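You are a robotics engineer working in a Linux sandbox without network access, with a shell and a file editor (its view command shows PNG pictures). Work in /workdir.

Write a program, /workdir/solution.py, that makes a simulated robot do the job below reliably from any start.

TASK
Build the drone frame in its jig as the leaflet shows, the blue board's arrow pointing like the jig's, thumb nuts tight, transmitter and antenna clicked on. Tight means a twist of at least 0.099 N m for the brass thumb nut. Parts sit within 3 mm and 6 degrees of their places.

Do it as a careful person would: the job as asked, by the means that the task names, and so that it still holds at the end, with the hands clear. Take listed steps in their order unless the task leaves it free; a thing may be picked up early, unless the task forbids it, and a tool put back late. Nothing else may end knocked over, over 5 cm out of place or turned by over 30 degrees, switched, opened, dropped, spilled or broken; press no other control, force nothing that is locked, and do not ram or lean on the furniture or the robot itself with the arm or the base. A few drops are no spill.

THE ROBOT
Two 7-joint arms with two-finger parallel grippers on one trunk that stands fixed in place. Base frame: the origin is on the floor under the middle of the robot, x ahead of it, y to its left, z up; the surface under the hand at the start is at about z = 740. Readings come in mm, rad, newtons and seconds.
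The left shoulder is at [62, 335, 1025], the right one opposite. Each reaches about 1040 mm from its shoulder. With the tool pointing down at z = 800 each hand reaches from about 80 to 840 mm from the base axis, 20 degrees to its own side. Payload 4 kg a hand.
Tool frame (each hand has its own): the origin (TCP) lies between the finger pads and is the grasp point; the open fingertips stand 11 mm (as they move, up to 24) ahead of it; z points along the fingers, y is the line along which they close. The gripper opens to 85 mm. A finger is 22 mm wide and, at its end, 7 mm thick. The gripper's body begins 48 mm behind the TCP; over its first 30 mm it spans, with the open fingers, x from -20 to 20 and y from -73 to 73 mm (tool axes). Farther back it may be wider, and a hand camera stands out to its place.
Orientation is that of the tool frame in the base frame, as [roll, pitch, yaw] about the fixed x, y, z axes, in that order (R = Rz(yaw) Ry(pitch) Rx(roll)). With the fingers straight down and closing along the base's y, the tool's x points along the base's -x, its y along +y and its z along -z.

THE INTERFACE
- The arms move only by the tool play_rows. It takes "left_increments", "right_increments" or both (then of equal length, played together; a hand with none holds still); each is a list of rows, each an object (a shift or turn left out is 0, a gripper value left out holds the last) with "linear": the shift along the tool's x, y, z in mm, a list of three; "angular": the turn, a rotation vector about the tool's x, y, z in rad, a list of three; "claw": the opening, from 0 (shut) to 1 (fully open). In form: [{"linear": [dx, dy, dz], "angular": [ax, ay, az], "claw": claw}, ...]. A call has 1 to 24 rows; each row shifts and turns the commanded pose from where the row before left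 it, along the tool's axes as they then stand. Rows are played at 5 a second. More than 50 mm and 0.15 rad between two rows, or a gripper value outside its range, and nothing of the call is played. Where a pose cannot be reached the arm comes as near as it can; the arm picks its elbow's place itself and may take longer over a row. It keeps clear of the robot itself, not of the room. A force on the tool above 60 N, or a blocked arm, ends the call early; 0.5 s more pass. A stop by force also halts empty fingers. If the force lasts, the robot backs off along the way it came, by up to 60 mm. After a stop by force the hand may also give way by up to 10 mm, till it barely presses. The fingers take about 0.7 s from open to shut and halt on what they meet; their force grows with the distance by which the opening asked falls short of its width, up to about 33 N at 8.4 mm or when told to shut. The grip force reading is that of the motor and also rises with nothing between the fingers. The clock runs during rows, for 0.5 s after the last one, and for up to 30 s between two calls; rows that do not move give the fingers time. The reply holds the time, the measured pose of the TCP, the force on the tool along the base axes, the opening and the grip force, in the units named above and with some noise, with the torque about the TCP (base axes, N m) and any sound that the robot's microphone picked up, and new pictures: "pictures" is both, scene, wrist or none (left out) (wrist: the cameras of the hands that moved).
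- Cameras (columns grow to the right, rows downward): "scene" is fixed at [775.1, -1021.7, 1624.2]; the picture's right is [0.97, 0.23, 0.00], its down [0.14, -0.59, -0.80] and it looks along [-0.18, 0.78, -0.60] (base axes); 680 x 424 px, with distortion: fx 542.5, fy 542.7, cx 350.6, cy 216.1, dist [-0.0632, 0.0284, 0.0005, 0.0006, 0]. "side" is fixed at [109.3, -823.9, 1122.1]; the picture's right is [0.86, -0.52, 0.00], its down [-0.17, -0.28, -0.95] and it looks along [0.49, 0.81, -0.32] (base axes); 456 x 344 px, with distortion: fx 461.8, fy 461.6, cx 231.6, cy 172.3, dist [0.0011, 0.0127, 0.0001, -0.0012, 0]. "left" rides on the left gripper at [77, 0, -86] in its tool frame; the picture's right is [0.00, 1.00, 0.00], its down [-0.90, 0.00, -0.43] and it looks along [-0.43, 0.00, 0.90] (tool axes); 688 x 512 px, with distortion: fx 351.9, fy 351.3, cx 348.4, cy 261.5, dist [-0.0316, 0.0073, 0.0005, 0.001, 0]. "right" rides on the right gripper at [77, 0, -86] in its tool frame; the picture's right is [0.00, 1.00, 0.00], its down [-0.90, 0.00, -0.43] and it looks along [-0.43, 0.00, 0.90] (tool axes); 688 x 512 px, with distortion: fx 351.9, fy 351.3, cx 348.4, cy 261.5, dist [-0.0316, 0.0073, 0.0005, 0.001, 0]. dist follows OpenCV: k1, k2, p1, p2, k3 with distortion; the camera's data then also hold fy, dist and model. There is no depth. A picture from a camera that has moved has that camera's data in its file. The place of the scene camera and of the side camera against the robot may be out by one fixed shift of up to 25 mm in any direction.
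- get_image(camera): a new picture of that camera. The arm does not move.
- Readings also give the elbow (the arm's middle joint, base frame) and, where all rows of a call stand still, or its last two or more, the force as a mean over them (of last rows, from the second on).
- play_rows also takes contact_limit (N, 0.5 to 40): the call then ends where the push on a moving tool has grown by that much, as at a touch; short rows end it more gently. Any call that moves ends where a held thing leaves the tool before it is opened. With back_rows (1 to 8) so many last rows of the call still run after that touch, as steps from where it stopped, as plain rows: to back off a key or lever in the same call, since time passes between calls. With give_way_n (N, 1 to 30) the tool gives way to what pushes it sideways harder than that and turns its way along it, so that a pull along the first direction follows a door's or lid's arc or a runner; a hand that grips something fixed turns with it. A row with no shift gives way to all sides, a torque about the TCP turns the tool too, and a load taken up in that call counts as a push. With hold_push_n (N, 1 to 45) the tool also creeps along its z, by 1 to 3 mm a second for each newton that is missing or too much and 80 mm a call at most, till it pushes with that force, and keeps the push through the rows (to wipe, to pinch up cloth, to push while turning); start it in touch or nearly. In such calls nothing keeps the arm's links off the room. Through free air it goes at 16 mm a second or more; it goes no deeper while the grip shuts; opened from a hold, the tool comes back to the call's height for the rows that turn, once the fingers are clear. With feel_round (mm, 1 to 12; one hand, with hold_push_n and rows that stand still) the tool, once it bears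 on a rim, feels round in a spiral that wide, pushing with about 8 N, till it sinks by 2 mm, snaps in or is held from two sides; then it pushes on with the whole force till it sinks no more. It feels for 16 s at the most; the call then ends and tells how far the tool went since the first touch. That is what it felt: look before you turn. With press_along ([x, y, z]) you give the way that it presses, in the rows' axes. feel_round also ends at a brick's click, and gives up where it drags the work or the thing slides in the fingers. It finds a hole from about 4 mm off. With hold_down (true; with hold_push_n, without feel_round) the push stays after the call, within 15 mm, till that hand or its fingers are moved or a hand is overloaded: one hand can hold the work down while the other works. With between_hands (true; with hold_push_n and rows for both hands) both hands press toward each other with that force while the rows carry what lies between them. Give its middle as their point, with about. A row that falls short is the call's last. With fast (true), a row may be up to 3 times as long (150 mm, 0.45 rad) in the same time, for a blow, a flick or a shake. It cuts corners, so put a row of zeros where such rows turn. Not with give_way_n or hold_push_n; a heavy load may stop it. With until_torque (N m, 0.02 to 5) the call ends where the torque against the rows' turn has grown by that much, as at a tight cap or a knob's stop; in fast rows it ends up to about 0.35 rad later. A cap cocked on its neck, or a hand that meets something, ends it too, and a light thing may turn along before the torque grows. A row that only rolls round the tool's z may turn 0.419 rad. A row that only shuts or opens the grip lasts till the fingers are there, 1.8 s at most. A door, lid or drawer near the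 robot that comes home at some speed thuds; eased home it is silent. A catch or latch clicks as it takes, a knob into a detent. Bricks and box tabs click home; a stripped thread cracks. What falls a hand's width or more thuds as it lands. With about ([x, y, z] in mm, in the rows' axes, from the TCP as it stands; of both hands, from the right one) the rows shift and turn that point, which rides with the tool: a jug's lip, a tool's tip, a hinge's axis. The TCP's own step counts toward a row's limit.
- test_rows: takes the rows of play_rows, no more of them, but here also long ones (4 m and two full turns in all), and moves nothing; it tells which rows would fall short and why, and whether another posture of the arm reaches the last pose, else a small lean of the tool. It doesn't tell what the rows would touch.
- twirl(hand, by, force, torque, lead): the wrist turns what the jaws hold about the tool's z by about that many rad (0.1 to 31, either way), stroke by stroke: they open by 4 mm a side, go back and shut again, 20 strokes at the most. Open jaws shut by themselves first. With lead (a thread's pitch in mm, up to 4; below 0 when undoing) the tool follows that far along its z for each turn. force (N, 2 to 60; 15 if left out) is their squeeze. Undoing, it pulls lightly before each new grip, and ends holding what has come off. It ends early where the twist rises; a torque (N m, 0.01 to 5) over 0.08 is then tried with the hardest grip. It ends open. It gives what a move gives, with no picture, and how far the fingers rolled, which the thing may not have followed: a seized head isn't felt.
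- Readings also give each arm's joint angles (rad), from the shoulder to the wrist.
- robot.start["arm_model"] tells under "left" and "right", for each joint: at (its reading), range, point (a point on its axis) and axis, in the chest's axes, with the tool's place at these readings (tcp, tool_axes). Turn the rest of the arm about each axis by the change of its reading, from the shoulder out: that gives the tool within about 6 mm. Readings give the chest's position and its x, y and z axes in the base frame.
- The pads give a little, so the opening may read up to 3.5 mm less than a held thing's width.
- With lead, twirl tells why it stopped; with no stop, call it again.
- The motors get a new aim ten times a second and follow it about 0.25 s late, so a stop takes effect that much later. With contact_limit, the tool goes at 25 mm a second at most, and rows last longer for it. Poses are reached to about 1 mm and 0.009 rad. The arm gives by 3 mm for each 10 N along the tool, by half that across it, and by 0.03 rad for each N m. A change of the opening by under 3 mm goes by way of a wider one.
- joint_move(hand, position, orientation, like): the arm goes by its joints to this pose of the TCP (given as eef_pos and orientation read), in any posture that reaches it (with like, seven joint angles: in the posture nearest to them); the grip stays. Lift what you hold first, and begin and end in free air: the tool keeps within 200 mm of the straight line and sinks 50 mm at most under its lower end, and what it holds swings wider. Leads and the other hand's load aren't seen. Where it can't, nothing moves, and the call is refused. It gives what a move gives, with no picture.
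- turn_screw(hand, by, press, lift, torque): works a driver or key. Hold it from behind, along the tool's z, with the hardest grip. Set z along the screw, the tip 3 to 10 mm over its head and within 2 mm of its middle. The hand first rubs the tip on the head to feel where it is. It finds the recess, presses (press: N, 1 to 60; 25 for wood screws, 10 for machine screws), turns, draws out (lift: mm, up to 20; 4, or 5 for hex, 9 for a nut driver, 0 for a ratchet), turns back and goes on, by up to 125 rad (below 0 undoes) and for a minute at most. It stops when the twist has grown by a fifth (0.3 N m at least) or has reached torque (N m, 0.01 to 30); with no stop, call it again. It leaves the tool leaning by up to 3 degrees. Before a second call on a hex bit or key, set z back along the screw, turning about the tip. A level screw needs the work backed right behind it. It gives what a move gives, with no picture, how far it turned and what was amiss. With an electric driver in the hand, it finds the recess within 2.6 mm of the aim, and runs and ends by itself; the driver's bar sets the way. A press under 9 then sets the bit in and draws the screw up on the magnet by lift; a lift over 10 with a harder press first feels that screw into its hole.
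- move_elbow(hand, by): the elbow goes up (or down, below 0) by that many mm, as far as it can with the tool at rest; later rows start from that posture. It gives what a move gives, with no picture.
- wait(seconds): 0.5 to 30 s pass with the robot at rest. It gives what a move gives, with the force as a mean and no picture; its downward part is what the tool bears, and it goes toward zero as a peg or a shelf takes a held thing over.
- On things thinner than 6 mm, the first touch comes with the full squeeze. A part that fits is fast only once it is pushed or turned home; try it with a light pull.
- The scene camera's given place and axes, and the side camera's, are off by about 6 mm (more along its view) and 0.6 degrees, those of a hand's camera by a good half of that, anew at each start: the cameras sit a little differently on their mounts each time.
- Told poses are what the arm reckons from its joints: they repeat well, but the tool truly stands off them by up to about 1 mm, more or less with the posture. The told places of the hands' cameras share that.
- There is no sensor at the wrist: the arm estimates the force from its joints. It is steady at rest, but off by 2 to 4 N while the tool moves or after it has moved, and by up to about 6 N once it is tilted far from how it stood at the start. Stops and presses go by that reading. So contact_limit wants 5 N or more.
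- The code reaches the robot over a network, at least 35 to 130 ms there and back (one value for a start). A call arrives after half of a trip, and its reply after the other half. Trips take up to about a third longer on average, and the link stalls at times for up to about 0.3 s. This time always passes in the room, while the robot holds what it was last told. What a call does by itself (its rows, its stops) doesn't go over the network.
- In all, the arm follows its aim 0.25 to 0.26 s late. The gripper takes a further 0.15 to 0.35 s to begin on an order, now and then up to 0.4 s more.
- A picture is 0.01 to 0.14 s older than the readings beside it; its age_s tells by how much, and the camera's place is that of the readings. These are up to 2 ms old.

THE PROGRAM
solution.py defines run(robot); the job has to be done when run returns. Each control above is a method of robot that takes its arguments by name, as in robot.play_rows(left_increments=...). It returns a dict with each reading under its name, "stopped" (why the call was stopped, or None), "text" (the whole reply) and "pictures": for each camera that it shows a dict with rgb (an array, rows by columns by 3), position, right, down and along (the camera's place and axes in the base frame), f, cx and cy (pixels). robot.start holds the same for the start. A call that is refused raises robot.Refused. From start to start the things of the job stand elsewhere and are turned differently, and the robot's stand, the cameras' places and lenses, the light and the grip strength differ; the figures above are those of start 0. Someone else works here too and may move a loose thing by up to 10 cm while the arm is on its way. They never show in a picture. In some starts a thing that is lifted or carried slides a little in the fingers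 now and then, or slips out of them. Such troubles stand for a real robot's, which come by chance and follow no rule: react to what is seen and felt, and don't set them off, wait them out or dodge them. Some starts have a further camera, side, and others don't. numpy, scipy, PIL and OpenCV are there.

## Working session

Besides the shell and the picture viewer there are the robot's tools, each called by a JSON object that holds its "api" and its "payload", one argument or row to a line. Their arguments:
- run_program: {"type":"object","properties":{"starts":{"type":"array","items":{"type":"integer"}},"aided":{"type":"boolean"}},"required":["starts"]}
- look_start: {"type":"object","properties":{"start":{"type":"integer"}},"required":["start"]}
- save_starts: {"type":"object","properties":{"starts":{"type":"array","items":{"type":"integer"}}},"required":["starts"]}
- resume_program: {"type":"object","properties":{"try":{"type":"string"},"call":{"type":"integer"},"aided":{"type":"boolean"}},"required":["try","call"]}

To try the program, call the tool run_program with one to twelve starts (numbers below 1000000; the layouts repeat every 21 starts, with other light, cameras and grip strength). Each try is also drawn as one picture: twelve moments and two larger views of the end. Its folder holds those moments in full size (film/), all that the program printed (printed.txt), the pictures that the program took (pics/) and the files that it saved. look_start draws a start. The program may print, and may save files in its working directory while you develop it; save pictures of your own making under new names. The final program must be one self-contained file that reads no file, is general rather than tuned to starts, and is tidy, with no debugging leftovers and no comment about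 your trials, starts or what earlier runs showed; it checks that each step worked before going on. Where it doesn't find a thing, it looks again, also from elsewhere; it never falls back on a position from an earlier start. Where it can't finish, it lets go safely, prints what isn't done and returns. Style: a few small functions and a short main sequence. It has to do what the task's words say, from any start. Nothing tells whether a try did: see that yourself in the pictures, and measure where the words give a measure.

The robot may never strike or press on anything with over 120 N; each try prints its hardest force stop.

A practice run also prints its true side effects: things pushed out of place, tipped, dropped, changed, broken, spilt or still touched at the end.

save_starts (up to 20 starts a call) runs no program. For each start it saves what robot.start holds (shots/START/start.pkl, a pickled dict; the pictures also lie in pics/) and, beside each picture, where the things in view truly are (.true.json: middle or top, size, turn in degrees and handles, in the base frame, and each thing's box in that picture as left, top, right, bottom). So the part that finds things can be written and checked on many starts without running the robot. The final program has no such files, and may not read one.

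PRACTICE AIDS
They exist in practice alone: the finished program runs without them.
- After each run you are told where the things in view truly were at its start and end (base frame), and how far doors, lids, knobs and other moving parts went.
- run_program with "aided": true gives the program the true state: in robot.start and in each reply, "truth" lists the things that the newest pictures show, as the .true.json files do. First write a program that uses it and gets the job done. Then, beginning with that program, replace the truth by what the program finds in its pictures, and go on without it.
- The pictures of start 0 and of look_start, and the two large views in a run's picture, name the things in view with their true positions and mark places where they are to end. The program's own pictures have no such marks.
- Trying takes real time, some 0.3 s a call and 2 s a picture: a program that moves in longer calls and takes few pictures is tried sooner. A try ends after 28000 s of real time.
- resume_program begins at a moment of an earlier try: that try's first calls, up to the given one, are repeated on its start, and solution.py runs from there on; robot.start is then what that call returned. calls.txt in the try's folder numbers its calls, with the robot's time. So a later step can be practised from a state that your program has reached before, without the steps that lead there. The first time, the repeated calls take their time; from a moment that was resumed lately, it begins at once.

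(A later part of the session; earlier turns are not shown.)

```bash
cd /workdir && cat src/c_vision.py src/d_finding.py
```

```text
# ---------------------------------------------------------------- measuring

class Guess:
    """A pose, with what was known of it before the newest pictures."""

    def __init__(self, place, shift, spin):
        self.expect(shift, spin, place)

    def expect(self, shift, spin, place=None, axes=np.eye(3)):
        """Takes the pose as known to within that shift along, and that spin about, the given axes."""
        self.pose = self.expected = self.pose if place is None else place
        self.doubt = np.kron(np.eye(2), axes) * np.r_[np.ones(3) * shift, np.ones(3) * spin]


class Thing(Guess):
    """A thing of some kind. Once it is built in, its seat is its pose in the jig."""

    def __init__(self, kind, place, shift=10.0, spin=0.2):
        super().__init__(place, shift, spin)
        self.kind, self.shape, self.seat, self.tried = kind, SHAPES[kind], None, []

    @property
    def middle(self):
        return apply(self.pose, self.shape.middle)

    @property
    def skin(self):
        return apply(self.pose, self.shape.skin)

    def near(self, things, room=40):
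        middle, room = self.middle, room + self.shape.radius
        return [other for other in things if other is not self and norm(other.middle - middle) < other.shape.radius + room]


def camera_pose(picture):
    axes = np.transpose([picture[name] for name in ("right", "down", "along")])
    return pose(picture["position"], Rotation.from_matrix(axes).as_rotvec())


HUES = {"orange": (18, 11, 0.62), "brass": (45, 11, 0.42), "red": (356, 12, 0.55), "purple": (277, 22, 0.3),
        "blue": (220, 18, 0.48), "teal": (170, 20, 0.3), "wood": (29, 10, 0.25)}
PAINTS = [*HUES, "black", "metal", "grey", "white", "hole", "edge"]


def paint_maps(rgb, lab):
    """Takes colours in which the table is (1, 1, 1)."""
    def over(values, limit, width):
        return np.clip((values - limit) / width + 0.5, 0, 1)

    hue, saturation, value = cv2.split(cv2.cvtColor(rgb, cv2.COLOR_RGB2HSV))
    maps = [over(-np.abs((hue - middle + 180) % 360 - 180), -half, 6) * over(saturation, least, 0.16)
            * over(value, 0.22, 0.1) for middle, half, least in HUES.values()]
    plain, filled = over(-saturation, -0.3, 0.16), cv2.morphologyEx(value, cv2.MORPH_CLOSE, np.ones((13, 13)))
    slope = np.hypot(*(norm(cv2.Sobel(lab, cv2.CV_32F, *order)) for order in ((1, 0), (0, 1))))
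    maps += [over(-value, -0.58, 0.3) * over(-saturation * value, -0.14, 0.1), plain, plain * over(value, 0.55, 0.3),
             plain * over(value, 1.05, 0.5), over(1 - value / (filled + 0.01), 0.15, 0.3),
             cv2.GaussianBlur(over(slope, 20, 24), (0, 0), 1.2)]
    return np.uint8(100 * np.stack(maps, -1))


class View:
    """A hand camera's picture without its distortion."""

    def __init__(self, hand, picture):
        self.hand, self.fingers = hand, gripper(round(hand.gap), False)
        self.tool = camera_pose(picture) @ inverse(hand.mount)
        self.tool[:3, 3] = hand.tool[:3, 3]
        self.error = Guess(pose(), 0.05, 0.0003)
        self.focal, self.centre = np.array([picture["f"], picture["fy"]]), np.array([picture["cx"], picture["cy"]])
        lens = np.r_[np.c_[np.diag(self.focal), self.centre], [Z]]
        self.size = np.array(picture["rgb"].shape[1::-1])
        grid = cv2.initUndistortRectifyMap(lens, np.array(picture["dist"], float), None, lens, self.size, cv2.CV_32FC1)
        self.rgb = cv2.remap(picture["rgb"], *grid, cv2.INTER_CUBIC)
        self.lab = cv2.GaussianBlur(cv2.cvtColor(self.rgb / np.float32(255), cv2.COLOR_RGB2Lab), (0, 0), 0.6)

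    @cached_property
    def paints(self):
        """How much each pixel looks like each paint, from 0 to 100; the fingers' own pixels tell nothing."""
        maps = paint_maps(cv2.GaussianBlur(self.rgb / np.float32(self.hand.grey), (0, 0), 0.7), self.lab)
        coarse = np.stack(np.meshgrid(*(np.arange(1.5, side, 4) for side in self.size)), -1)
        back = inverse(self.tool)
        covered = hidden(self.fingers.solids, apply(back, self.spot(coarse.reshape(-1, 2), 0)),
                         apply(back, self.camera[:3, 3]))
        covered = cv2.dilate(np.uint8(covered).reshape(coarse.shape[:2]), np.ones((3, 3)))
        covered[[0, -1]] = covered[:, [0, -1]] = 1
        maps[cv2.resize(covered, self.size, interpolation=cv2.INTER_NEAREST) > 0] = 25
        return maps

    def paint_at(self, points, paint):
        pixels = (self.pixels(points) + 0.5).astype(int)
        index = np.ravel_multi_index((pixels[..., 1], pixels[..., 0]), self.size[::-1], "clip")
        return self.paints.take(index * len(PAINTS) + PAINTS.index(paint)) / 100

    @property
    def camera(self):
        return self.tool @ self.hand.mount @ self.hand.mounting.pose @ self.error.pose

    def pixels(self, points):
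        camera = self.camera
        local = camera[:3, :3].T @ (points.reshape(-1, 3).T - camera[:3, 3:])
        pixels = local[:2] / np.maximum(local[2], 1) * self.focal[:, None] + self.centre[:, None]
        return pixels.T.reshape(*points.shape[:-1], 2)

    def spot(self, pixels, height):
        """Where the rays through these pixels reach that height."""
        eye, pixels = self.camera[:3, 3], np.atleast_2d(pixels)
        rays = apply(self.camera, np.c_[(pixels - self.centre) / self.focal, np.ones(len(pixels))]) - eye
        return eye + rays * (height - eye[2]) / np.minimum(rays[:, 2:], -1e-3)

    def sees(self, points, things=()):
        eye = self.camera[:3, 3]
        seen, rays = (np.abs(self.pixels(points) - self.size / 2) < self.size / 2 - 8).all(1), unit(points - eye)
        for place, shape in [(self.tool, self.fingers)] + [(thing.pose, thing.shape) for thing in things]:
            middle = apply(place, shape.middle) - eye
            near = seen & ((rays @ middle) ** 2 > middle @ middle - shape.radius ** 2)
            if near.any():
                back = inverse(place)
                seen[near] = ~hidden(shape.solids, apply(back, points[near]), apply(back, eye))
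        return seen

    def edges(self, thing, others, reach):
        """The thing's visible edge points and, across each, the offset and clearness of the nearest edge seen."""
        rows = thing.shape.edges(apply(inverse(thing.pose), self.camera[:3, 3]))
        rows = rows[rows[:, 9] > 0]
        rows = rows[self.sees(apply(thing.pose, rows[:, :3] + 0.15 * rows[:, 6:9]), [thing, *others])]
        points = apply(thing.pose, rows[:, :3])
        pixels = self.pixels(points)
        along = unit(self.pixels(apply(thing.pose, rows[:, :3] + 0.1 * rows[:, 3:6])) - pixels)
        across = along[:, ::-1] * (1, -1)
        steps = np.arange(-reach - 1.5, reach + 1.6, 0.5)
        lines = pixels[:, None] + steps[:, None] * across[:, None]
        profile = sum(sample(self.lab, lines + k * along[:, None]) for k in (-1, 0, 1)) / 3
        slope = norm(profile[:, 2:] - profile[:, :-2])
        before, here, after, steps = slope[:, :-2], slope[:, 1:-1], slope[:, 2:], steps[2:-2]
        merit = (here >= before) * (here > after) * np.sqrt(here) * np.exp(-1.4 * (steps / reach) ** 2)
        best = np.arange(len(rows)), merit.argmax(1)
        bend = np.minimum(before[best] - 2 * here[best] + after[best], -1e-6)
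        offset = steps[best[1]] + np.clip((before[best] - after[best]) / bend, -1, 1) / 4
        return points, across, rows[:, 9], offset, (merit[best] > 0) * np.clip(here[best] / 4 - 0.2, 0, 1)

    def levers(self, points, across):
        """How the points move across their edges in the picture when they move in the room."""
        camera = self.camera
        local = apply(inverse(camera), points)
        flat = across * self.focal / local[:, 2:]
        return np.c_[flat, -(flat * local[:, :2]).sum(1) / local[:, 2]] @ camera[:3, :3].T


def sample(image, pixels):
    if not pixels.size:
        return np.zeros(pixels.shape[:2] + image.shape[2:])
    return cv2.remap(image, pixels.astype(np.float32, order="C"), None, cv2.INTER_CUBIC, borderMode=cv2.BORDER_REPLICATE)


def fit(body, views, others=(), reaches=(8, 5, 3, 2, 2)):
    """Moves a body of things as one, and the cameras as far as they are in doubt, until its edges lie on those seen."""
    guesses = [body[0], *(view.error for view in views), *dict.fromkeys(view.hand.mounting for view in views)]
    slots = dict(zip(guesses, np.arange(6 * len(guesses)).reshape(-1, 6)))
    neighbours = {thing: thing.near(others) for thing in body}
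    trust = block_diag(*(np.linalg.inv(guess.doubt @ guess.doubt.T) for guess in guesses))
    for reach in reaches:
        normal, pull = trust.copy(), trust @ np.concatenate([difference(g.expected, g.pose) for g in guesses])
        for view, thing in product(views, body):
            points, across, weight, offset, clearness = view.edges(thing, neighbours[thing], reach)
            levers, camera = view.levers(points, across), view.camera
            by_camera = -np.c_[levers @ camera[:3, :3], np.cross(points - camera[:3, 3], levers) @ camera[:3, :3]]
            rows = np.c_[levers, np.cross(points - body[0].pose[:3, 3], levers), by_camera, by_camera]
            weight = weight * clearness / (1 + (4 * offset / reach) ** 2)
            index = np.r_[slots[body[0]], slots[view.error], slots[view.hand.mounting]]
            normal[np.ix_(index, index)] += rows.T @ (rows * weight[:, None])
            pull[index] += rows.T @ (weight * offset)
        step, back = np.linalg.solve(normal, pull), inverse(body[0].pose)
        for guess in guesses:
            guess.pose = nudged(guess.pose, step[slots[guess]])
        for thing in body[1:]:
            thing.pose = body[0].pose @ back @ thing.pose


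def agreement(thing, views, others=()):
    """The share of the thing's visible edges that the pictures bear out."""
    found = [view.edges(thing, thing.near(others), 4)[2:] for view in views]
    weight, offset, clearness = np.hstack(found)
    return (weight * np.minimum(2 * clearness, 1) * np.exp(-offset ** 2 / 1.5)).sum() / (weight.sum() + 5)


# ---------------------------------------------------------------- finding

def table_colour(views):
    colours = np.vstack([view.rgb[:300:6, ::6].reshape(-1, 3) for view in views]).astype(float)
    plain = (np.ptp(colours, axis=1) < 0.3 * colours.max(1)) & (colours.max(1) > 0.6 * np.median(colours))
    return np.median(colours[plain], axis=0)


def table_edge(views, side):
    """How far to that side the table reaches."""
    for y in range(300, 700, 10):
        strip = np.array([(x, side * y, TABLE) for x in range(330, 1000, 10)])
        if (np.max([view.paint_at(strip, "grey") for view in views], 0) > 0.6).mean() < 0.1:
            break
    return y


# For each kind: the paint that gives it away, and the least and greatest half width of a patch of it.
MARKS = {"jig": ("orange", 7, 17), "spacer": ("purple", 2.5, 9), "top plate": ("teal", 4, 24), "red board": ("red", 9, 30),
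         "blue board": ("blue", 2.5, 24), "antenna": ("red", 4, 13), "nut": ("brass", 3, 12),
         "camera": ("orange", 3, 14), "orange arm": ("orange", 8, 20), "silver arm": ("orange", 1.2, 16),
         "middle plate": ("brass", 0.8, 4.5), "transmitter": ("brass", 0.8, 5), "bottom plate": ("black", 11, 45)}


def seeds(kind, view, known):
    """Spots where a thing of this kind may show its telling paint."""
    paint, thinnest, thickest = MARKS[kind]
    mask = cv2.morphologyEx(np.uint8(view.paints[..., PAINTS.index(paint)] > 35), cv2.MORPH_CLOSE, np.ones((7, 7)))
    depth = cv2.distanceTransform(mask, cv2.DIST_L2, 3)
    smooth = cv2.GaussianBlur(depth, (0, 0), 2)
    rows, columns = np.nonzero((smooth == cv2.dilate(smooth, np.ones((17, 17)))) & (depth > 0))
    spots = view.spot(np.c_[columns, rows], TABLE + 4 + SHAPES[kind].patches[paint][:, 2].mean())
    widths = depth[rows, columns] * apply(inverse(view.camera), spots)[:, 2] / view.focal[0]
    on_table = (spots[:, 0] > 250) & (spots[:, 0] < 1080) & (np.abs(spots[:, 1]) < view.hand.edge + 10)
    spots = spots[(widths > thinnest) & (widths < thickest) & on_table]
    return spots[view.sees(spots, [thing for thing in known if thing.kind not in ("jig", "top plate")])]


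def resemblance(shape, places, views):
    """For each pose, how well the pictures show the shape's paints and edges there."""
    shares = []
    for paint, points in shape.patches.items():
        points = points @ places[:, :3, :3].transpose(0, 2, 1) + places[:, None, :3, 3]
        shares += [np.mean([view.paint_at(points, paint).mean(1) for view in views], 0)] * (1 + (paint == "edge"))
    return np.exp(np.log(np.add(shares, 0.05)).mean(0))


def shaken(shape, places, spread):
    count = len(places)
    size = spread * RANDOM.uniform(0.2, 1.3, (count, 1)) * np.where(RANDOM.random((count, 1)) < 0.5, 1, (1, 1, 0, 0, 0, 1))
    step = RANDOM.normal(size=(count, 6)) * size
    out = places.copy()
    out[:, :3, :3] = Rotation.from_rotvec(step[:, 3:] / shape.radius).as_matrix() @ places[:, :3, :3]
    out[:, :3, 3] += step[:, :3] + (places[:, :3, :3] - out[:, :3, :3]) @ shape.middle
    return out


def lowest(shape, places):
    return places[..., 2, 3] + (places[..., 2, :3] @ shape.skin[::3].T).min(-1)


def search(kind, eye, spot, views, count=1000, chains=8, brood=20):
    """The pose at which a thing that shows its telling paint on the ray from eye to spot fits the pictures best."""
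    shape, marks = SHAPES[kind], SHAPES[kind].patches[MARKS[kind][0]]
    leans = np.repeat([0, 0, 0, 0, 0.1, 0.25] + ([0.8, np.pi / 2] if shape.radius < 38 else [0.2, 0.3]), count // chains)
    angles = np.c_[RANDOM.uniform(-np.pi, np.pi, count), leans, RANDOM.uniform(-np.pi, np.pi, count)]
    places = np.tile(pose(), (count, 1, 1))
    places[:, :3, :3] = Rotation.from_euler("zxz", angles).as_matrix()
    heights = TABLE + RANDOM.choice([0, 0, 9, 11, BED], count) - lowest(shape, places)
    marks = np.einsum("nij,nj->ni", places[:, :3, :3], RANDOM.choice(marks, count))
    places[:, :3, 3] = eye + np.outer(heights + marks[:, 2] - eye[2], spot - eye) / (spot - eye)[2] - marks
    for spread in np.geomspace(2 + shape.radius / 8, 0.7, 14):
        scores = resemblance(shape, places, views) * (lowest(shape, places) > TABLE - 6) * (places[:, 2, 2] + 12) / 13
        scores = scores.reshape(chains, -1)
        best = places.reshape(chains, -1, 4, 4)[np.arange(chains), scores.argmax(1)]
        if scores.max() < 0.3 - spread / 100:
            break
        places = shaken(shape, np.repeat(best, brood, 0), spread)
        places[::brood] = best
    return best[scores.max(1).argmax()], scores.max()


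def likeness(thing, views, others=()):
    """From 0 to 1: how well the pictures show this thing at its pose, as far as nothing hides it."""
    shares = []
    for paint, points in thing.shape.patches.items():
        points = apply(thing.pose, points)
        seen = np.concatenate([view.paint_at(points[view.sees(points, [thing, *thing.near(others)])], paint)
                               for view in views])
        shares.append((seen.sum() + 1) / (len(seen) + 2))
    return agreement(thing, views, others) * np.exp(np.log(shares).mean())


def refit(thing, views, others=()):
    """Fits a thing from its expected pose, and from the likeliest of many within its doubt. Tells its likeness."""
    places = np.array([nudged(thing.expected, thing.doubt @ step) for step in RANDOM.normal(size=(600, 6))])
    results = []
    for thing.pose in [thing.expected, *places[resemblance(thing.shape, places, views).argsort()[-2:]]]:
        fit([thing], views, others, (7, 5, 3, 2, 2))
        strain = norm(np.linalg.solve(thing.doubt, difference(thing.pose, thing.expected)))
        results.append((likeness(thing, views, others) - strain / 100, thing.pose))
    score, thing.pose = max(results, key=lambda result: result[0])
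    return score


def oriented(thing, views, others=()):
    """Of the poses that look nearly alike, the one that fits best."""
    flips = [turn(Z * np.pi * k / 2) for k in range(4)] + [pose(2 * thing.shape.middle, X * np.pi)]
    rivals = [Thing(thing.kind, thing.pose @ flip, 8, 3 / thing.shape.radius) for flip in flips]
    return max((rival for rival in rivals if tilt(rival.pose) < 2), key=lambda rival: likeness(rival, views, others))


def detect(kind, count, views, known):
    """Up to so many things of this kind that the pictures show, besides the known things."""
    found, tried = [], []
    for eye, spot in [(view.camera[:3, 3], spot) for view in views for spot in seeds(kind, view, known)]:
        sure = distinct([thing for score, thing in found if score > 0.55], known)
        if len(sure) >= count:
            break
        if any(norm(spot - other) < 3 + 2 * MARKS[kind][1] for other in tried) or clearance(spot[None], sure)[0] < 2:
            continue
        tried.append(spot)
        near = sorted((view for view in views if view.sees(spot[None])[0]),
                      key=lambda view: norm(view.camera[:3, 3] - spot) + 200 * (view.hand.shoulder[1] * spot[1] < 0))
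        place, rough = search(kind, eye, spot, near[:3])
        if rough > 0.35:
            thing = oriented(Thing(kind, place), near[:3], known)
            fit([thing], near[:4], known, (8, 6, 4, 3, 2, 2))
            thing = oriented(thing, near[:3], known)
            credit = (thing.pose[2, 2] + 4) / 5 * (1 if len(near) > 1 else 0.7)
            found.append((credit * likeness(thing, near[:4], known), thing))
            trace("candidate", thing, rough, found[-1][0], len(near))
    return distinct([thing for score, thing in sorted(found, key=lambda pair: -pair[0]) if score > 0.25], known)[:count]


def distinct(things, known):
    """Those of the things that rest near the table and don't stick in a known or an earlier one."""
    kept = []
    for thing in things:
        skin = apply(thing.pose, thing.shape.skin)
        if abs(skin[:, 2].min() - TABLE - 25) < 33 and (clearance(skin, [*known, *kept]) < -0.7).mean() < 0.4 \
                and all(norm(thing.middle - other.middle) > 0.6 * thing.shape.radius
                        for other in [*known, *kept] if abs(other.shape.radius - thing.shape.radius) < 1):
            kept.append(thing)
    return kept


def find_leaflet(jig, views):
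    places = np.array([jig.pose @ pose((x, y, 0), Z * yaw) @ turn(X * np.pi / 3)
                       for x, y, yaw in product(range(-200, 201, 7), range(125, 260, 5), np.linspace(-0.14, 0.14, 9))])
    views = [view for view in views if view.sees(apply(jig.pose, [(0, 230, 60)]))[0]]
    return Thing("leaflet", places[resemblance(SHAPES["leaflet"], places, views).argmax()])


def clearance(points, things):
    """Each point's distance from the nearest of the things."""
    return np.min([np.full(len(points), 99.0)] + [distance(thing.shape.solids, apply(inverse(thing.pose), points))
                   for thing in things if norm(points - thing.middle).min() < thing.shape.radius + 30], axis=0)
```

```bash
cd /workdir && cat src/e_hand.py src/f_bench.py src/g_planning.py
```

```text
# ---------------------------------------------------------------- moving

DOWN = turn(X * np.pi)
CRUISE = TABLE + 130
WRIST, REACH = 309.5, 724.0


def upright(position, yaw, lean=(0, 0, 0)):
    """A tool pose with the fingers down and the camera on the side that yaw points to, then leaned."""
    return pose(position, lean) @ turn(Z * yaw) @ DOWN


def attitude(tool):
    """The position, yaw and lean that make this tool pose."""
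    lean = swing(-Z, tool[:3, 2])
    level = turn(-lean) @ tool
    return np.r_[tool[:3, 3], np.arctan2(level[1, 0], level[0, 0]), lean]


def raised(frame, by):
    return pose(Z * by) @ frame


class Hand:
    """One arm. Its aim is the pose it was last told, tool the pose it reads, hold the held part's pose in the tool."""

    def __init__(self, robot, side):
        self.robot, self.side, self.held, self.hold = robot, side, None, None
        self.note(robot.start)
        model = robot.start["arm_model"][side]
        self.shoulder = np.add(robot.start["chest position"], model["point"][1])
        self.sense = np.sign(model["axis"][6][2])
        self.aim, self.claw, self.fence = self.tool, 1.0, 720.0
        self.mount = inverse(self.tool) @ camera_pose(robot.start["pictures"][side])
        self.mounting = Guess(pose(), 1e-4, 1e-6)
        self.rest = upright((500, 1.5 * self.shoulder[1], TABLE + 200), 0)

    def note(self, reply):
        position, angles, self.gap, self.force, self.joints = (np.array(reply[f"{self.side}_{name}"])[()] for name in (
            "eef_pos", "orientation", "finger_gap", "wrist_force", "joint angles"))
        self.tool = pose(position, Rotation.from_euler("xyz", angles).as_rotvec())
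        self.reply = reply
        if self.held:
            self.held.pose = self.tool @ self.hold

    def call(self, control, **arguments):
        self.note(getattr(self.robot, control)(hand=self.side, **arguments))
        trace("play", self, control, arguments)
        self.aim = self.tool

    def play(self, poses, **options):
        """Goes through the poses, one a row. Tells whether nothing stopped it."""
        for first in range(0, len(poses), 24):
            rows = []
            for goal in poses[first:first + 24]:
                step, self.aim = difference(inverse(self.aim) @ goal, pose()), goal
                rows.append({"linear": step[:3].round(4).tolist(), "angular": step[3:].round(6).tolist(),
                             "claw": self.claw})
            self.note(self.robot.play_rows(**{f"{self.side}_increments": rows}, **options))
            trace("play", self, len(rows), options)
            if self.reply["stopped"] or norm(difference(self.aim, self.tool) * (1, 1, 1, 200, 200, 200)) > 15:
                self.aim = self.tool
                return False
        return True

    def line(self, goal, stride=45.0):
        step = difference(goal, self.aim)
        count = int(max(norm(step[:3]) / stride, norm(step[3:]) / 0.14)) + 1
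        return [nudged(self.aim, step * (k + 1) / count) for k in range(count)]

    def move(self, goal, within=None):
        """Goes straight to the goal through free air; if asked, corrects until it is that near."""
        for _ in range(8 if within else 1):
            if not self.play(self.line(goal)):
                raise Failed(f"the {self.side} arm was stopped")
            self.aim = nudged(self.aim, difference(self.tool, self.aim) * np.repeat((0.55, 0.2), 3))
            if norm(difference(goal, self.tool)[:2]) < (within or 0):
                break

    def lower(self, by, limit=6, stride=2.0):
        """Goes down by so much, or until it touches. Tells how far it fell short."""
        goal, bottom = raised(self.aim, -by), self.tool[2, 3] - by
        self.play(self.line(goal, max(stride, abs(by) / 22)) + [goal], contact_limit=limit)
        return self.tool[2, 3] - bottom

    def feel_in(self, push, width):
        """Rubs the held part round on what it rests on, until it sinks."""
        self.play([self.aim] * 2, hold_push_n=push, feel_round=width, press_along=(-self.aim[2, :3]).tolist())
        self.aim = self.tool

    def azimuth(self, point):
        return np.arctan2(point[1] - self.shoulder[1], point[0] - self.shoulder[0])

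    def wrist(self, tools):
        return tools[..., :3, 3] - WRIST * tools[..., :3, 2] - self.shoulder

    def strain(self, tools):
        """How awkward these tool poses are for the arm; 99 or more where it cannot take them."""
        wrist, (x, y, z) = self.wrist(tools), np.moveaxis(tools[..., :3, :3], -1, 0)
        outward = unit(wrist * (1, 1, 0))
        side, lean = np.cross(Z, outward), np.arccos(np.clip(-z[..., 2], -1, 1))
        roll = np.abs(np.arctan2((x * side).sum(-1), -(y * side).sum(-1)))
        cramped = np.maximum(380 - norm(wrist[..., :2]), 0) / 100
        return (lean ** 2 + np.abs((z * side).sum(-1)) + np.maximum(-(z * outward).sum(-1), 0) + (roll / 2.8) ** 4
                + cramped ** 2 + 99 * ((norm(wrist) > REACH) | (lean > 1.1) | (roll > 2.7)))

    def drawn_in(self, tool):
        """The pose, pulled toward the shoulder if it is out of reach."""
        wrist = self.wrist(tool)
        return pose(-unit(wrist * (1, 1, 0)) * max(norm(wrist) - REACH - 4, 0)) @ tool

    def travel(self, goal):
        """Goes up, over and down to the goal, this side of the fence, turning the way that the wrist can."""
        if abs(self.joints[2]) > 0.75:
            self.call("move_elbow", by=150)
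        start, end = attitude(self.aim), attitude(goal)
        roll = self.sense * self.joints[6] - self.azimuth(end) + self.azimuth(start)
        end[3] = start[3] + wrapped(roll + end[3] - start[3]) - roll
        stops = np.array([start] * 3 + [end] * 3)
        stops[1:5, 2] = max(start[2], end[2])
        if norm(end[:2] - start[:2]) > 110 or norm(end[3:] - start[3:]) > 0.3:
            hang = self.tool[2, 3] - self.held.skin[:, 2].min() if self.held else 0
            stops[1:5, 2] = max(stops[1, 2], CRUISE, CRUISE + hang - 38)
            stops[2:4, 0] = np.minimum(stops[2:4, 0], self.fence)
        poses = []
        for a, b in zip(stops, stops[1:]):
            spin = abs(b[3] - a[3]) + norm(b[4:] - a[4:])
            count = int(np.ceil(max(norm(b[:3] - a[:3]) / (28 if self.held else 45), spin / 0.145)))
            poses += [self.drawn_in(upright(p[:3], p[3], p[4:])) for p in np.linspace(a, b, count + 1)[1:]]
        if not self.play(poses):
            raise Failed(f"the {self.side} arm does not get there")
        self.aim = nudged(self.aim, difference(self.tool, self.aim) * np.repeat((0.7, 0.4), 3))

    def park(self):
        if norm(difference(self.rest, self.tool)) > 30:
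            self.travel(self.rest)

    def open(self, gap, wait=True):
        self.claw, self.held = float(np.clip(gap / 85, 0, 1)), None
        self.play([self.aim] * 2 * wait)

    def look(self):
        self.play([self.aim])
        picture = self.robot.get_image(camera=self.side)["pictures"][self.side]
        trace("picture", self, picture)
        return View(self, picture)

    def look_at(self, point, away, yaw=0.0):
        """Takes a picture of a point from that far, leaning outward as much as the reach demands."""
        for lean in np.arange(0, 1, 0.1):
            tool = upright((0, 0, 0), yaw, lean * unit(np.cross(point - self.shoulder, Z)))
            tool = pose(point - apply(tool, self.mount[:3, 3] + away * unit(Z - 0.2 * X))) @ tool
            if norm(self.wrist(tool)) < REACH - 30 and tool[0, 3] < self.fence + 0.5 * (tool[2, 3] - CRUISE - 40):
                break
        self.travel(raised(tool, max(CRUISE - tool[2, 3], 0)))
        return self.look()


# ---------------------------------------------------------------- the bench

def seat_at(x, y, z, yaw=0.0):
    return pose((x, y, BED + z), Z * yaw)


def arm_seat(corner):
    return seat_at(*corner * STUD, 3, np.arctan2(*(corner * (np.cos(0.8727), np.sin(0.8727)))[::-1]))


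# The leaflet's steps: each part and its seat in the jig, whose arrow is its x axis.
STEPS = [("bottom plate", seat_at(0, 0, 0)),
         *(("orange arm", arm_seat(corner)) for corner in CORNERS if corner[0] > 0),
         *(("silver arm", arm_seat(corner)) for corner in CORNERS if corner[0] < 0),
         ("middle plate", seat_at(0, 0, 8)), ("transmitter", seat_at(-66, 0, 10)),
         ("red board", seat_at(0, 0, 10)), ("blue board", seat_at(0, 0, 16.5)),
         *(("spacer", seat_at(*corner * STUD, 10)) for corner in CORNERS),
         ("camera", seat_at(STUD[0], 0, 10)), ("top plate", seat_at(0, 0, 40)),
         *(("nut", seat_at(*corner * STUD, 42)) for corner in CORNERS), ("antenna", seat_at(-71, 0, 20))]

SURVEY = [(420, 470), (640, 470), (870, 470), (870, 280), (640, 280), (870, 95), (640, 95), (400, 95), (420, 280)]


class Bench:
    """The two hands, and where everything is."""

    def __init__(self, robot):
        self.hands = [Hand(robot, side) for side in ("left", "right")]
        self.jig, self.fixed, self.built, self.loose, self.views = None, [], [], [], []

    @property
    def things(self):
        return self.fixed + self.built + self.loose

    @property
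    def frame(self):
        """The pose that the seats go by: the jig's, give or take the bottom plate's play in it."""
        return self.built[0].pose @ inverse(self.built[0].seat) if self.built else self.jig.pose

    def use(self, hand):
        for other in self.hands:
            if other is not hand:
                other.park()
        return hand

    def survey(self, hand):
        self.use(hand).open(85, wait=False)
        views = [hand.look_at(np.array([x, y * np.sign(hand.shoulder[1]), TABLE]) + RANDOM.uniform(-15, 15, 3), 335)
                 for x, y in SURVEY]
        for view in views:
            view.error.expect(0.5, 0.0015)
        self.views = [view for view in self.views if view.hand is not hand] + views
        return views

    def get_ready(self):
        """Finds the jig, calibrates each hand's camera on it, and finds the leaflet and the parts."""
        for hand in self.hands:
            views = self.survey(hand)
            hand.grey = table_colour(views)
            hand.edge = table_edge(views, np.sign(hand.shoulder[1]))
            self.jig = self.jig or next(iter(detect("jig", 1, views, []) or detect("jig", 1, self.survey(hand), [])), None)
            if not self.jig:
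                raise Failed("the jig is not found")
            self.calibrate(hand, views)
        self.home, self.fixed = self.jig.pose, [self.jig, find_leaflet(self.jig, self.views)]
        for hand in self.hands:
            hand.fence = self.fixed[1].pose[0, 3] - 45
        for kind in list(MARKS)[1:]:
            self.take_stock(kind, self.views)
        trace("found", self.things)

    def calibrate(self, hand, views):
        """The jig, seen from all round, tells how the camera is turned on its mount; the finger pads tell where it sits."""
        point = self.jig.middle + 50 * unit((hand.shoulder - self.jig.middle) * (1, 1, 0))
        views = [view for view in views if view.sees(self.jig.middle[None])[0]]
        for yaw, away in ((-2, 250), (0, 230), (2, 250)):
            views.append(hand.look_at(point, away, hand.azimuth(point) + yaw))
            views[-1].error.expect(0.7, 0.001)
        level = pose((*self.jig.pose[:2, 3], TABLE), Z * np.arctan2(*self.jig.pose[1::-1, 0]))
        self.jig.expect((10, 10, 0.5), (0.002, 0.002, 0.1), level)
        hand.mounting.expect((3, 3, 6), 0.006)
        fit([self.jig], views, (), (20, 20, 14, 14, 10, 8, 5, 3, 2, 2))
        trace("calibrated", self.jig, difference(hand.mounting.pose, pose()), agreement(self.jig, views))
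        view, pads = views[-1], Thing("finger pads", views[-1].tool, 1e-4, 1e-6)
        view.fingers, view.error = pads.shape, Guess(pose(), 1e-4, 1e-6)
        hand.mounting.expect(2, 1e-6)
        fit([pads], [view], (), (8, 6, 4, 3, 2, 2))
        trace("pads", difference(hand.mounting.pose, hand.mounting.expected))
        hand.mounting.expect(1e-4, 1e-6)

    def take_stock(self, kind, views):
        """Adds those missing parts of this kind that the pictures show."""
        missing = sum(step == kind for step, _ in STEPS) - sum(thing.kind == kind for thing in self.things)
        found = detect(kind, missing, views, self.things)
        self.loose += found
        return found

    def find(self, kind):
        for hand in self.hands * 2:
            if all(part.kind != kind for part in self.loose):
                self.take_stock(kind, self.survey(hand))
        for part in self.loose:
            if part.kind == kind:
                return part
        raise Failed(f"no {kind} is found")

    def find_again(self, part):
        """Looks round the spot where a part was, but no longer is."""
        self.loose.remove(part)
        spot = np.r_[part.middle[:2], TABLE]
        hand = self.use(min(self.hands, key=lambda hand: norm(hand.shoulder - spot)))
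        hand.open(85, wait=False)
        views = [hand.look_at(spot + offset, 270) for offset in ((-25, -55, 0), (-25, 55, 0), (45, 0, 0))]
        trace("again", self.take_stock(part.kind, views))

    def measure(self, view):
        """Locates the jig and what is built in it, as this picture has them."""
        self.jig.expect((3, 3, 1), (0.004, 0.004, 0.01), self.home)
        for body, reaches in (([self.jig], (14, 9, 5, 3, 2)), ([p for p in self.built if "arm" not in p.kind], (5, 3, 2, 2))):
            for part in self.built:
                part.expect((0.7, 0.7, 0.1), (0.001, 0.001, 0.01), self.jig.pose @ part.seat)
            if body:
                fit(body, [view], self.things, reaches)
        trace("measured", self.jig, difference(self.frame, self.jig.pose))

    def clutter(self, points):
        """How many of the lower points no picture shows with bare table, or flat wood, behind them."""
        views = sorted(self.views, key=lambda view: norm(view.camera[:3, 3] - points[0]))[:6]
        points = points[points[:, 2] < TABLE + 95]
        flat = [view.paint_at(points, "grey") + view.paint_at(points, "wood") * (points[:, 2] > TABLE + 12) for view in views]
        return (np.max(flat, 0) < 0.55).sum()


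# ---------------------------------------------------------------- choosing grips

LENGTHWISE, CROSSWISE, ANY_WAY = (0, np.pi), (np.pi / 2, -np.pi / 2), tuple(np.arange(16) * np.pi / 8)
ARM_HOLDS = [(12, 0, LENGTHWISE, 12.6, 0.8, 5, 0), (43, 0, LENGTHWISE, 12.6, 0.8, 5, 1), (88.1, 0, ANY_WAY, 29.8, 1.5, 20, 2)]

# Where a part can be held: x, y, the hand's yaws, width, height of the fingertips and of the part there, drawback.
HOLDS = {"bottom plate": [(x, 0, [yaw], 46, 14, 49, 0.5 + x * np.cos(yaw) / 84) for x in (-42, 42) for yaw in LENGTHWISE],
         "middle plate": [*((x, 0, LENGTHWISE, 34.4, 6, 21, 0) for x in (-PIN, PIN)),
                          *((0, y, CROSSWISE, 34.4, 6, 21, 0) for y in (-PIN, PIN)), (0, 0, ANY_WAY[2::4], 47, 7, 21, 0.5)],
         "top plate": [(x, 0, LENGTHWISE, 56.2, -4, 2, abs(x) ** 0.1) for x in (0, -41, 41, -10, 10)],
         "orange arm": ARM_HOLDS, "silver arm": ARM_HOLDS,
         "transmitter": [(0, 0, LENGTHWISE, 28.2, 2, 10, 0), (0, 0, CROSSWISE, 26.2, 2, 10, 0.5)],
         "red board": [(0, 0, LENGTHWISE + CROSSWISE, 41.2, 0.8, 6.5, 0)],
         "blue board": [(0, 0, LENGTHWISE, 39, 0.8, 7.7, 0), (0, 0, CROSSWISE, 39, 0.8, 6, 1)],
         "spacer": [(0, 0, ANY_WAY, 10.9, 15, 30, 0)], "nut": [(0, 0, ANY_WAY, 16, 3, 10.5, 0)],
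         "camera": [(0, 0, LENGTHWISE, 58.8, 5, 18, 0), (21.5, 0, LENGTHWISE, 32.8, 5, 18, 1),
                    *((0, y, CROSSWISE, 16.8, 3, 18, 2) for y in (-28.5, 28.5))],
         "antenna": [(0, 0, ANY_WAY, 16, 41, 56, 0)]}
# How many ways round a part fits its seat.
WAYS = {"bottom plate": 2, "top plate": 2, "red board": 4, "spacer": 16, "nut": 16, "antenna": 16}
PITCHES = (0, 0.2, -0.2, 0.4, -0.4, 0.6, -0.6, 0.8, -0.8, 1.0, -1.0)
DETOUR = 3.0

Grip = namedtuple("Grip", "pose width low pitch drawback")
Plan = namedtuple("Plan", "cost hand grip seat")


@cache
def grips(kind):
    """Tool poses in the part's frame, with the pads' lowest corner at the given height and over the given spot."""
    found = []
    for (x, y, yaws, width, low, high, drawback), pitch in product(HOLDS[kind], PITCHES):
        pitched = turn(Y * pitch) @ DOWN
        pad = apply(pitched, [(a, 0, fingertip(width) - b) for a in range(-11, 12) for b in range(30)])
        bottom = pad[:, 2].min()
        shift = -pad[pad[:, 2] < bottom + high - low, 0].mean(), 0, low - bottom
        found += [Grip(pose((x, y, 0), Z * yaw) @ pose(shift) @ pitched, width, low, abs(pitch), drawback + abs(pitch))
                  for yaw in yaws]
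    return found


def crowding(tool, gap, things):
    """How far the hand cuts into the room it should keep; it keeps the more, the farther from its fingertips."""
    hand, tip = gripper(round(gap)), fingertip(gap)
    things = [thing for thing in things if norm(thing.middle - tool[:3, 3]) < thing.shape.radius + 130]
    own = apply(tool, hand.skin[::7])
    others = apply(inverse(tool), np.vstack([thing.skin[::2] for thing in things if thing.shape.radius < 100] + [Z]))
    room = np.r_[np.minimum(clearance(own, things), own[:, 2] - TABLE), distance(hand.solids, others)]
    return max(np.max(np.clip((tip - np.r_[hand.skin[::7, 2], others[:, 2]] - 12) / 12, 0, 10) - room), 0)


def best_plan(bench, part, seat=None, last=None):
    """The handiest way to take a part: straight to its seat if there is one, else to lay it down somewhere."""
    choices, ways = grips(part.kind), WAYS.get(part.kind, 1)
    poses, _, _, pitches, drawbacks = map(np.array, zip(*choices))
    seats = [] if seat is None else [seat @ turn(Z * 2 * np.pi * k / ways) for k in range(ways)]
    awry = 5 * pitches + 99 * (pitches > (0 if part.kind in ("nut", "antenna", "transmitter") else 0.4))
    plans = []
    for hand in bench.hands:
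        taking = drawbacks + hand.strain(part.pose @ poses) + 0.3 * (norm(difference(hand.rest, hand.tool)) < 30)
        taking += [2 * sum(grip is tried for tried in part.tried) - bool(last and grip is last.grip and hand is last.hand)
                   for grip in choices]
        for goal in [*seats, None]:
            costs = taking + (DETOUR if goal is None else awry + hand.strain(bench.frame @ goal @ poses))
            plans += [Plan(cost, hand, grip, goal) for cost, grip in zip(costs, choices) if cost < 90]
    best, at_pick = Plan(90, None, None, None), {}
    for plan in sorted(plans, key=lambda plan: plan.cost):
        grip, tool = plan.grip, part.pose @ plan.grip.pose
        if plan.cost >= best.cost:
            break
        if id(grip) not in at_pick:
            clutter = bench.clutter(apply(tool, gripper(round(grip.width + 11)).skin[::3]))
            at_pick[id(grip)] = crowding(tool, grip.width + 11, bench.things) ** 2 + np.sqrt(clutter) / 5
        cost = plan.cost + at_pick[id(grip)]
        if cost < best.cost and plan.seat is not None:
            cost += 2 * crowding(bench.frame @ plan.seat @ grip.pose, grip.width + 8, bench.things) ** 2
        best = min(best, plan._replace(cost=cost - 0.1), key=lambda plan: plan.cost)
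    trace("plan", part, best.cost, best.hand and best.hand.side, best.grip and best.grip.pose, best.seat is not None, len(at_pick))
    if not best.hand:
        raise Failed(f"the {part.kind} cannot be gripped")
    return best


def vantage(hand, part, near):
    """A high tool pose that shows the part from as different a side as can be from the pose near it."""
    def merit(tool):
        camera = tool @ hand.mount
        local = apply(inverse(camera), part.skin)
        seen = (np.abs(local[:, :2]) < local[:, 2:] * (0.85, 0.6)).all(1).mean()
        parallax = norm(unit(camera[:3, 3] - part.middle) - unit((near @ hand.mount)[:3, 3] - part.middle))
        return 2 * seen + parallax - 9 * (norm(hand.wrist(tool)) > REACH or tool[0, 3] > max(hand.fence, near[0, 3]))

    sideways = (-70, -35, 0, 35, 70) if near[0, 3] < hand.fence else (0,)
    return max((pose((x, y, CRUISE - near[2, 3])) @ near for x, y in product(range(-105, 71, 35), sideways)), key=merit)


def free_place(bench, hand):
    """An upright pose for the held part on bare table, in easy reach of both hands."""
    part, grip = hand.held, inverse(hand.hold)
    others = [thing for thing in bench.things if thing is not part]
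    places = np.array([pose((x, y, TABLE), Z * yaw) @ pose(-part.shape.middle * (1, 1, 0))
                       for x, y, yaw in product(range(320, 720, 25), range(-350, 351, 25), ANY_WAY)])
    costs = norm(places[:, :2, 3] - (450, 0)) / 150 + hand.strain(places @ grip)
    for place in places[np.argsort(costs)]:
        skin = apply(place, part.shape.skin[::3] * (1, 1, 0) + Z)
        if clearance(skin, others).min() > 30 and crowding(place @ grip, hand.gap + 12, others) < 4 \
                and not bench.clutter(np.vstack([skin + (*corner * 14, 0) for corner in CORNERS] + [skin])):
            return place
    raise Failed("there is no free place on the table")


def lying_on(bench, part):
    """A loose part that lies on this one, if there is one."""
    back = inverse(part.pose)
    for other in part.near(bench.loose, 0):
        underside = other.skin[other.shape.skin[:, 2] == 0] - Z
        if hidden(part.shape.solids[:1], apply(back, underside), apply(back, part.middle - 1e4 * Z)).mean() > 0.03:
            return other
    return None


def in_the_way(bench):
    """A loose part that stands where the frame is to be built, if there is one."""
    frame = [Thing(kind, bench.jig.pose @ seat) for kind, seat in STEPS[len(bench.built):5]]
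    return next((part for part in bench.loose if part.shape.radius < 40 and clearance(part.skin, frame).min() < 25), None)
```

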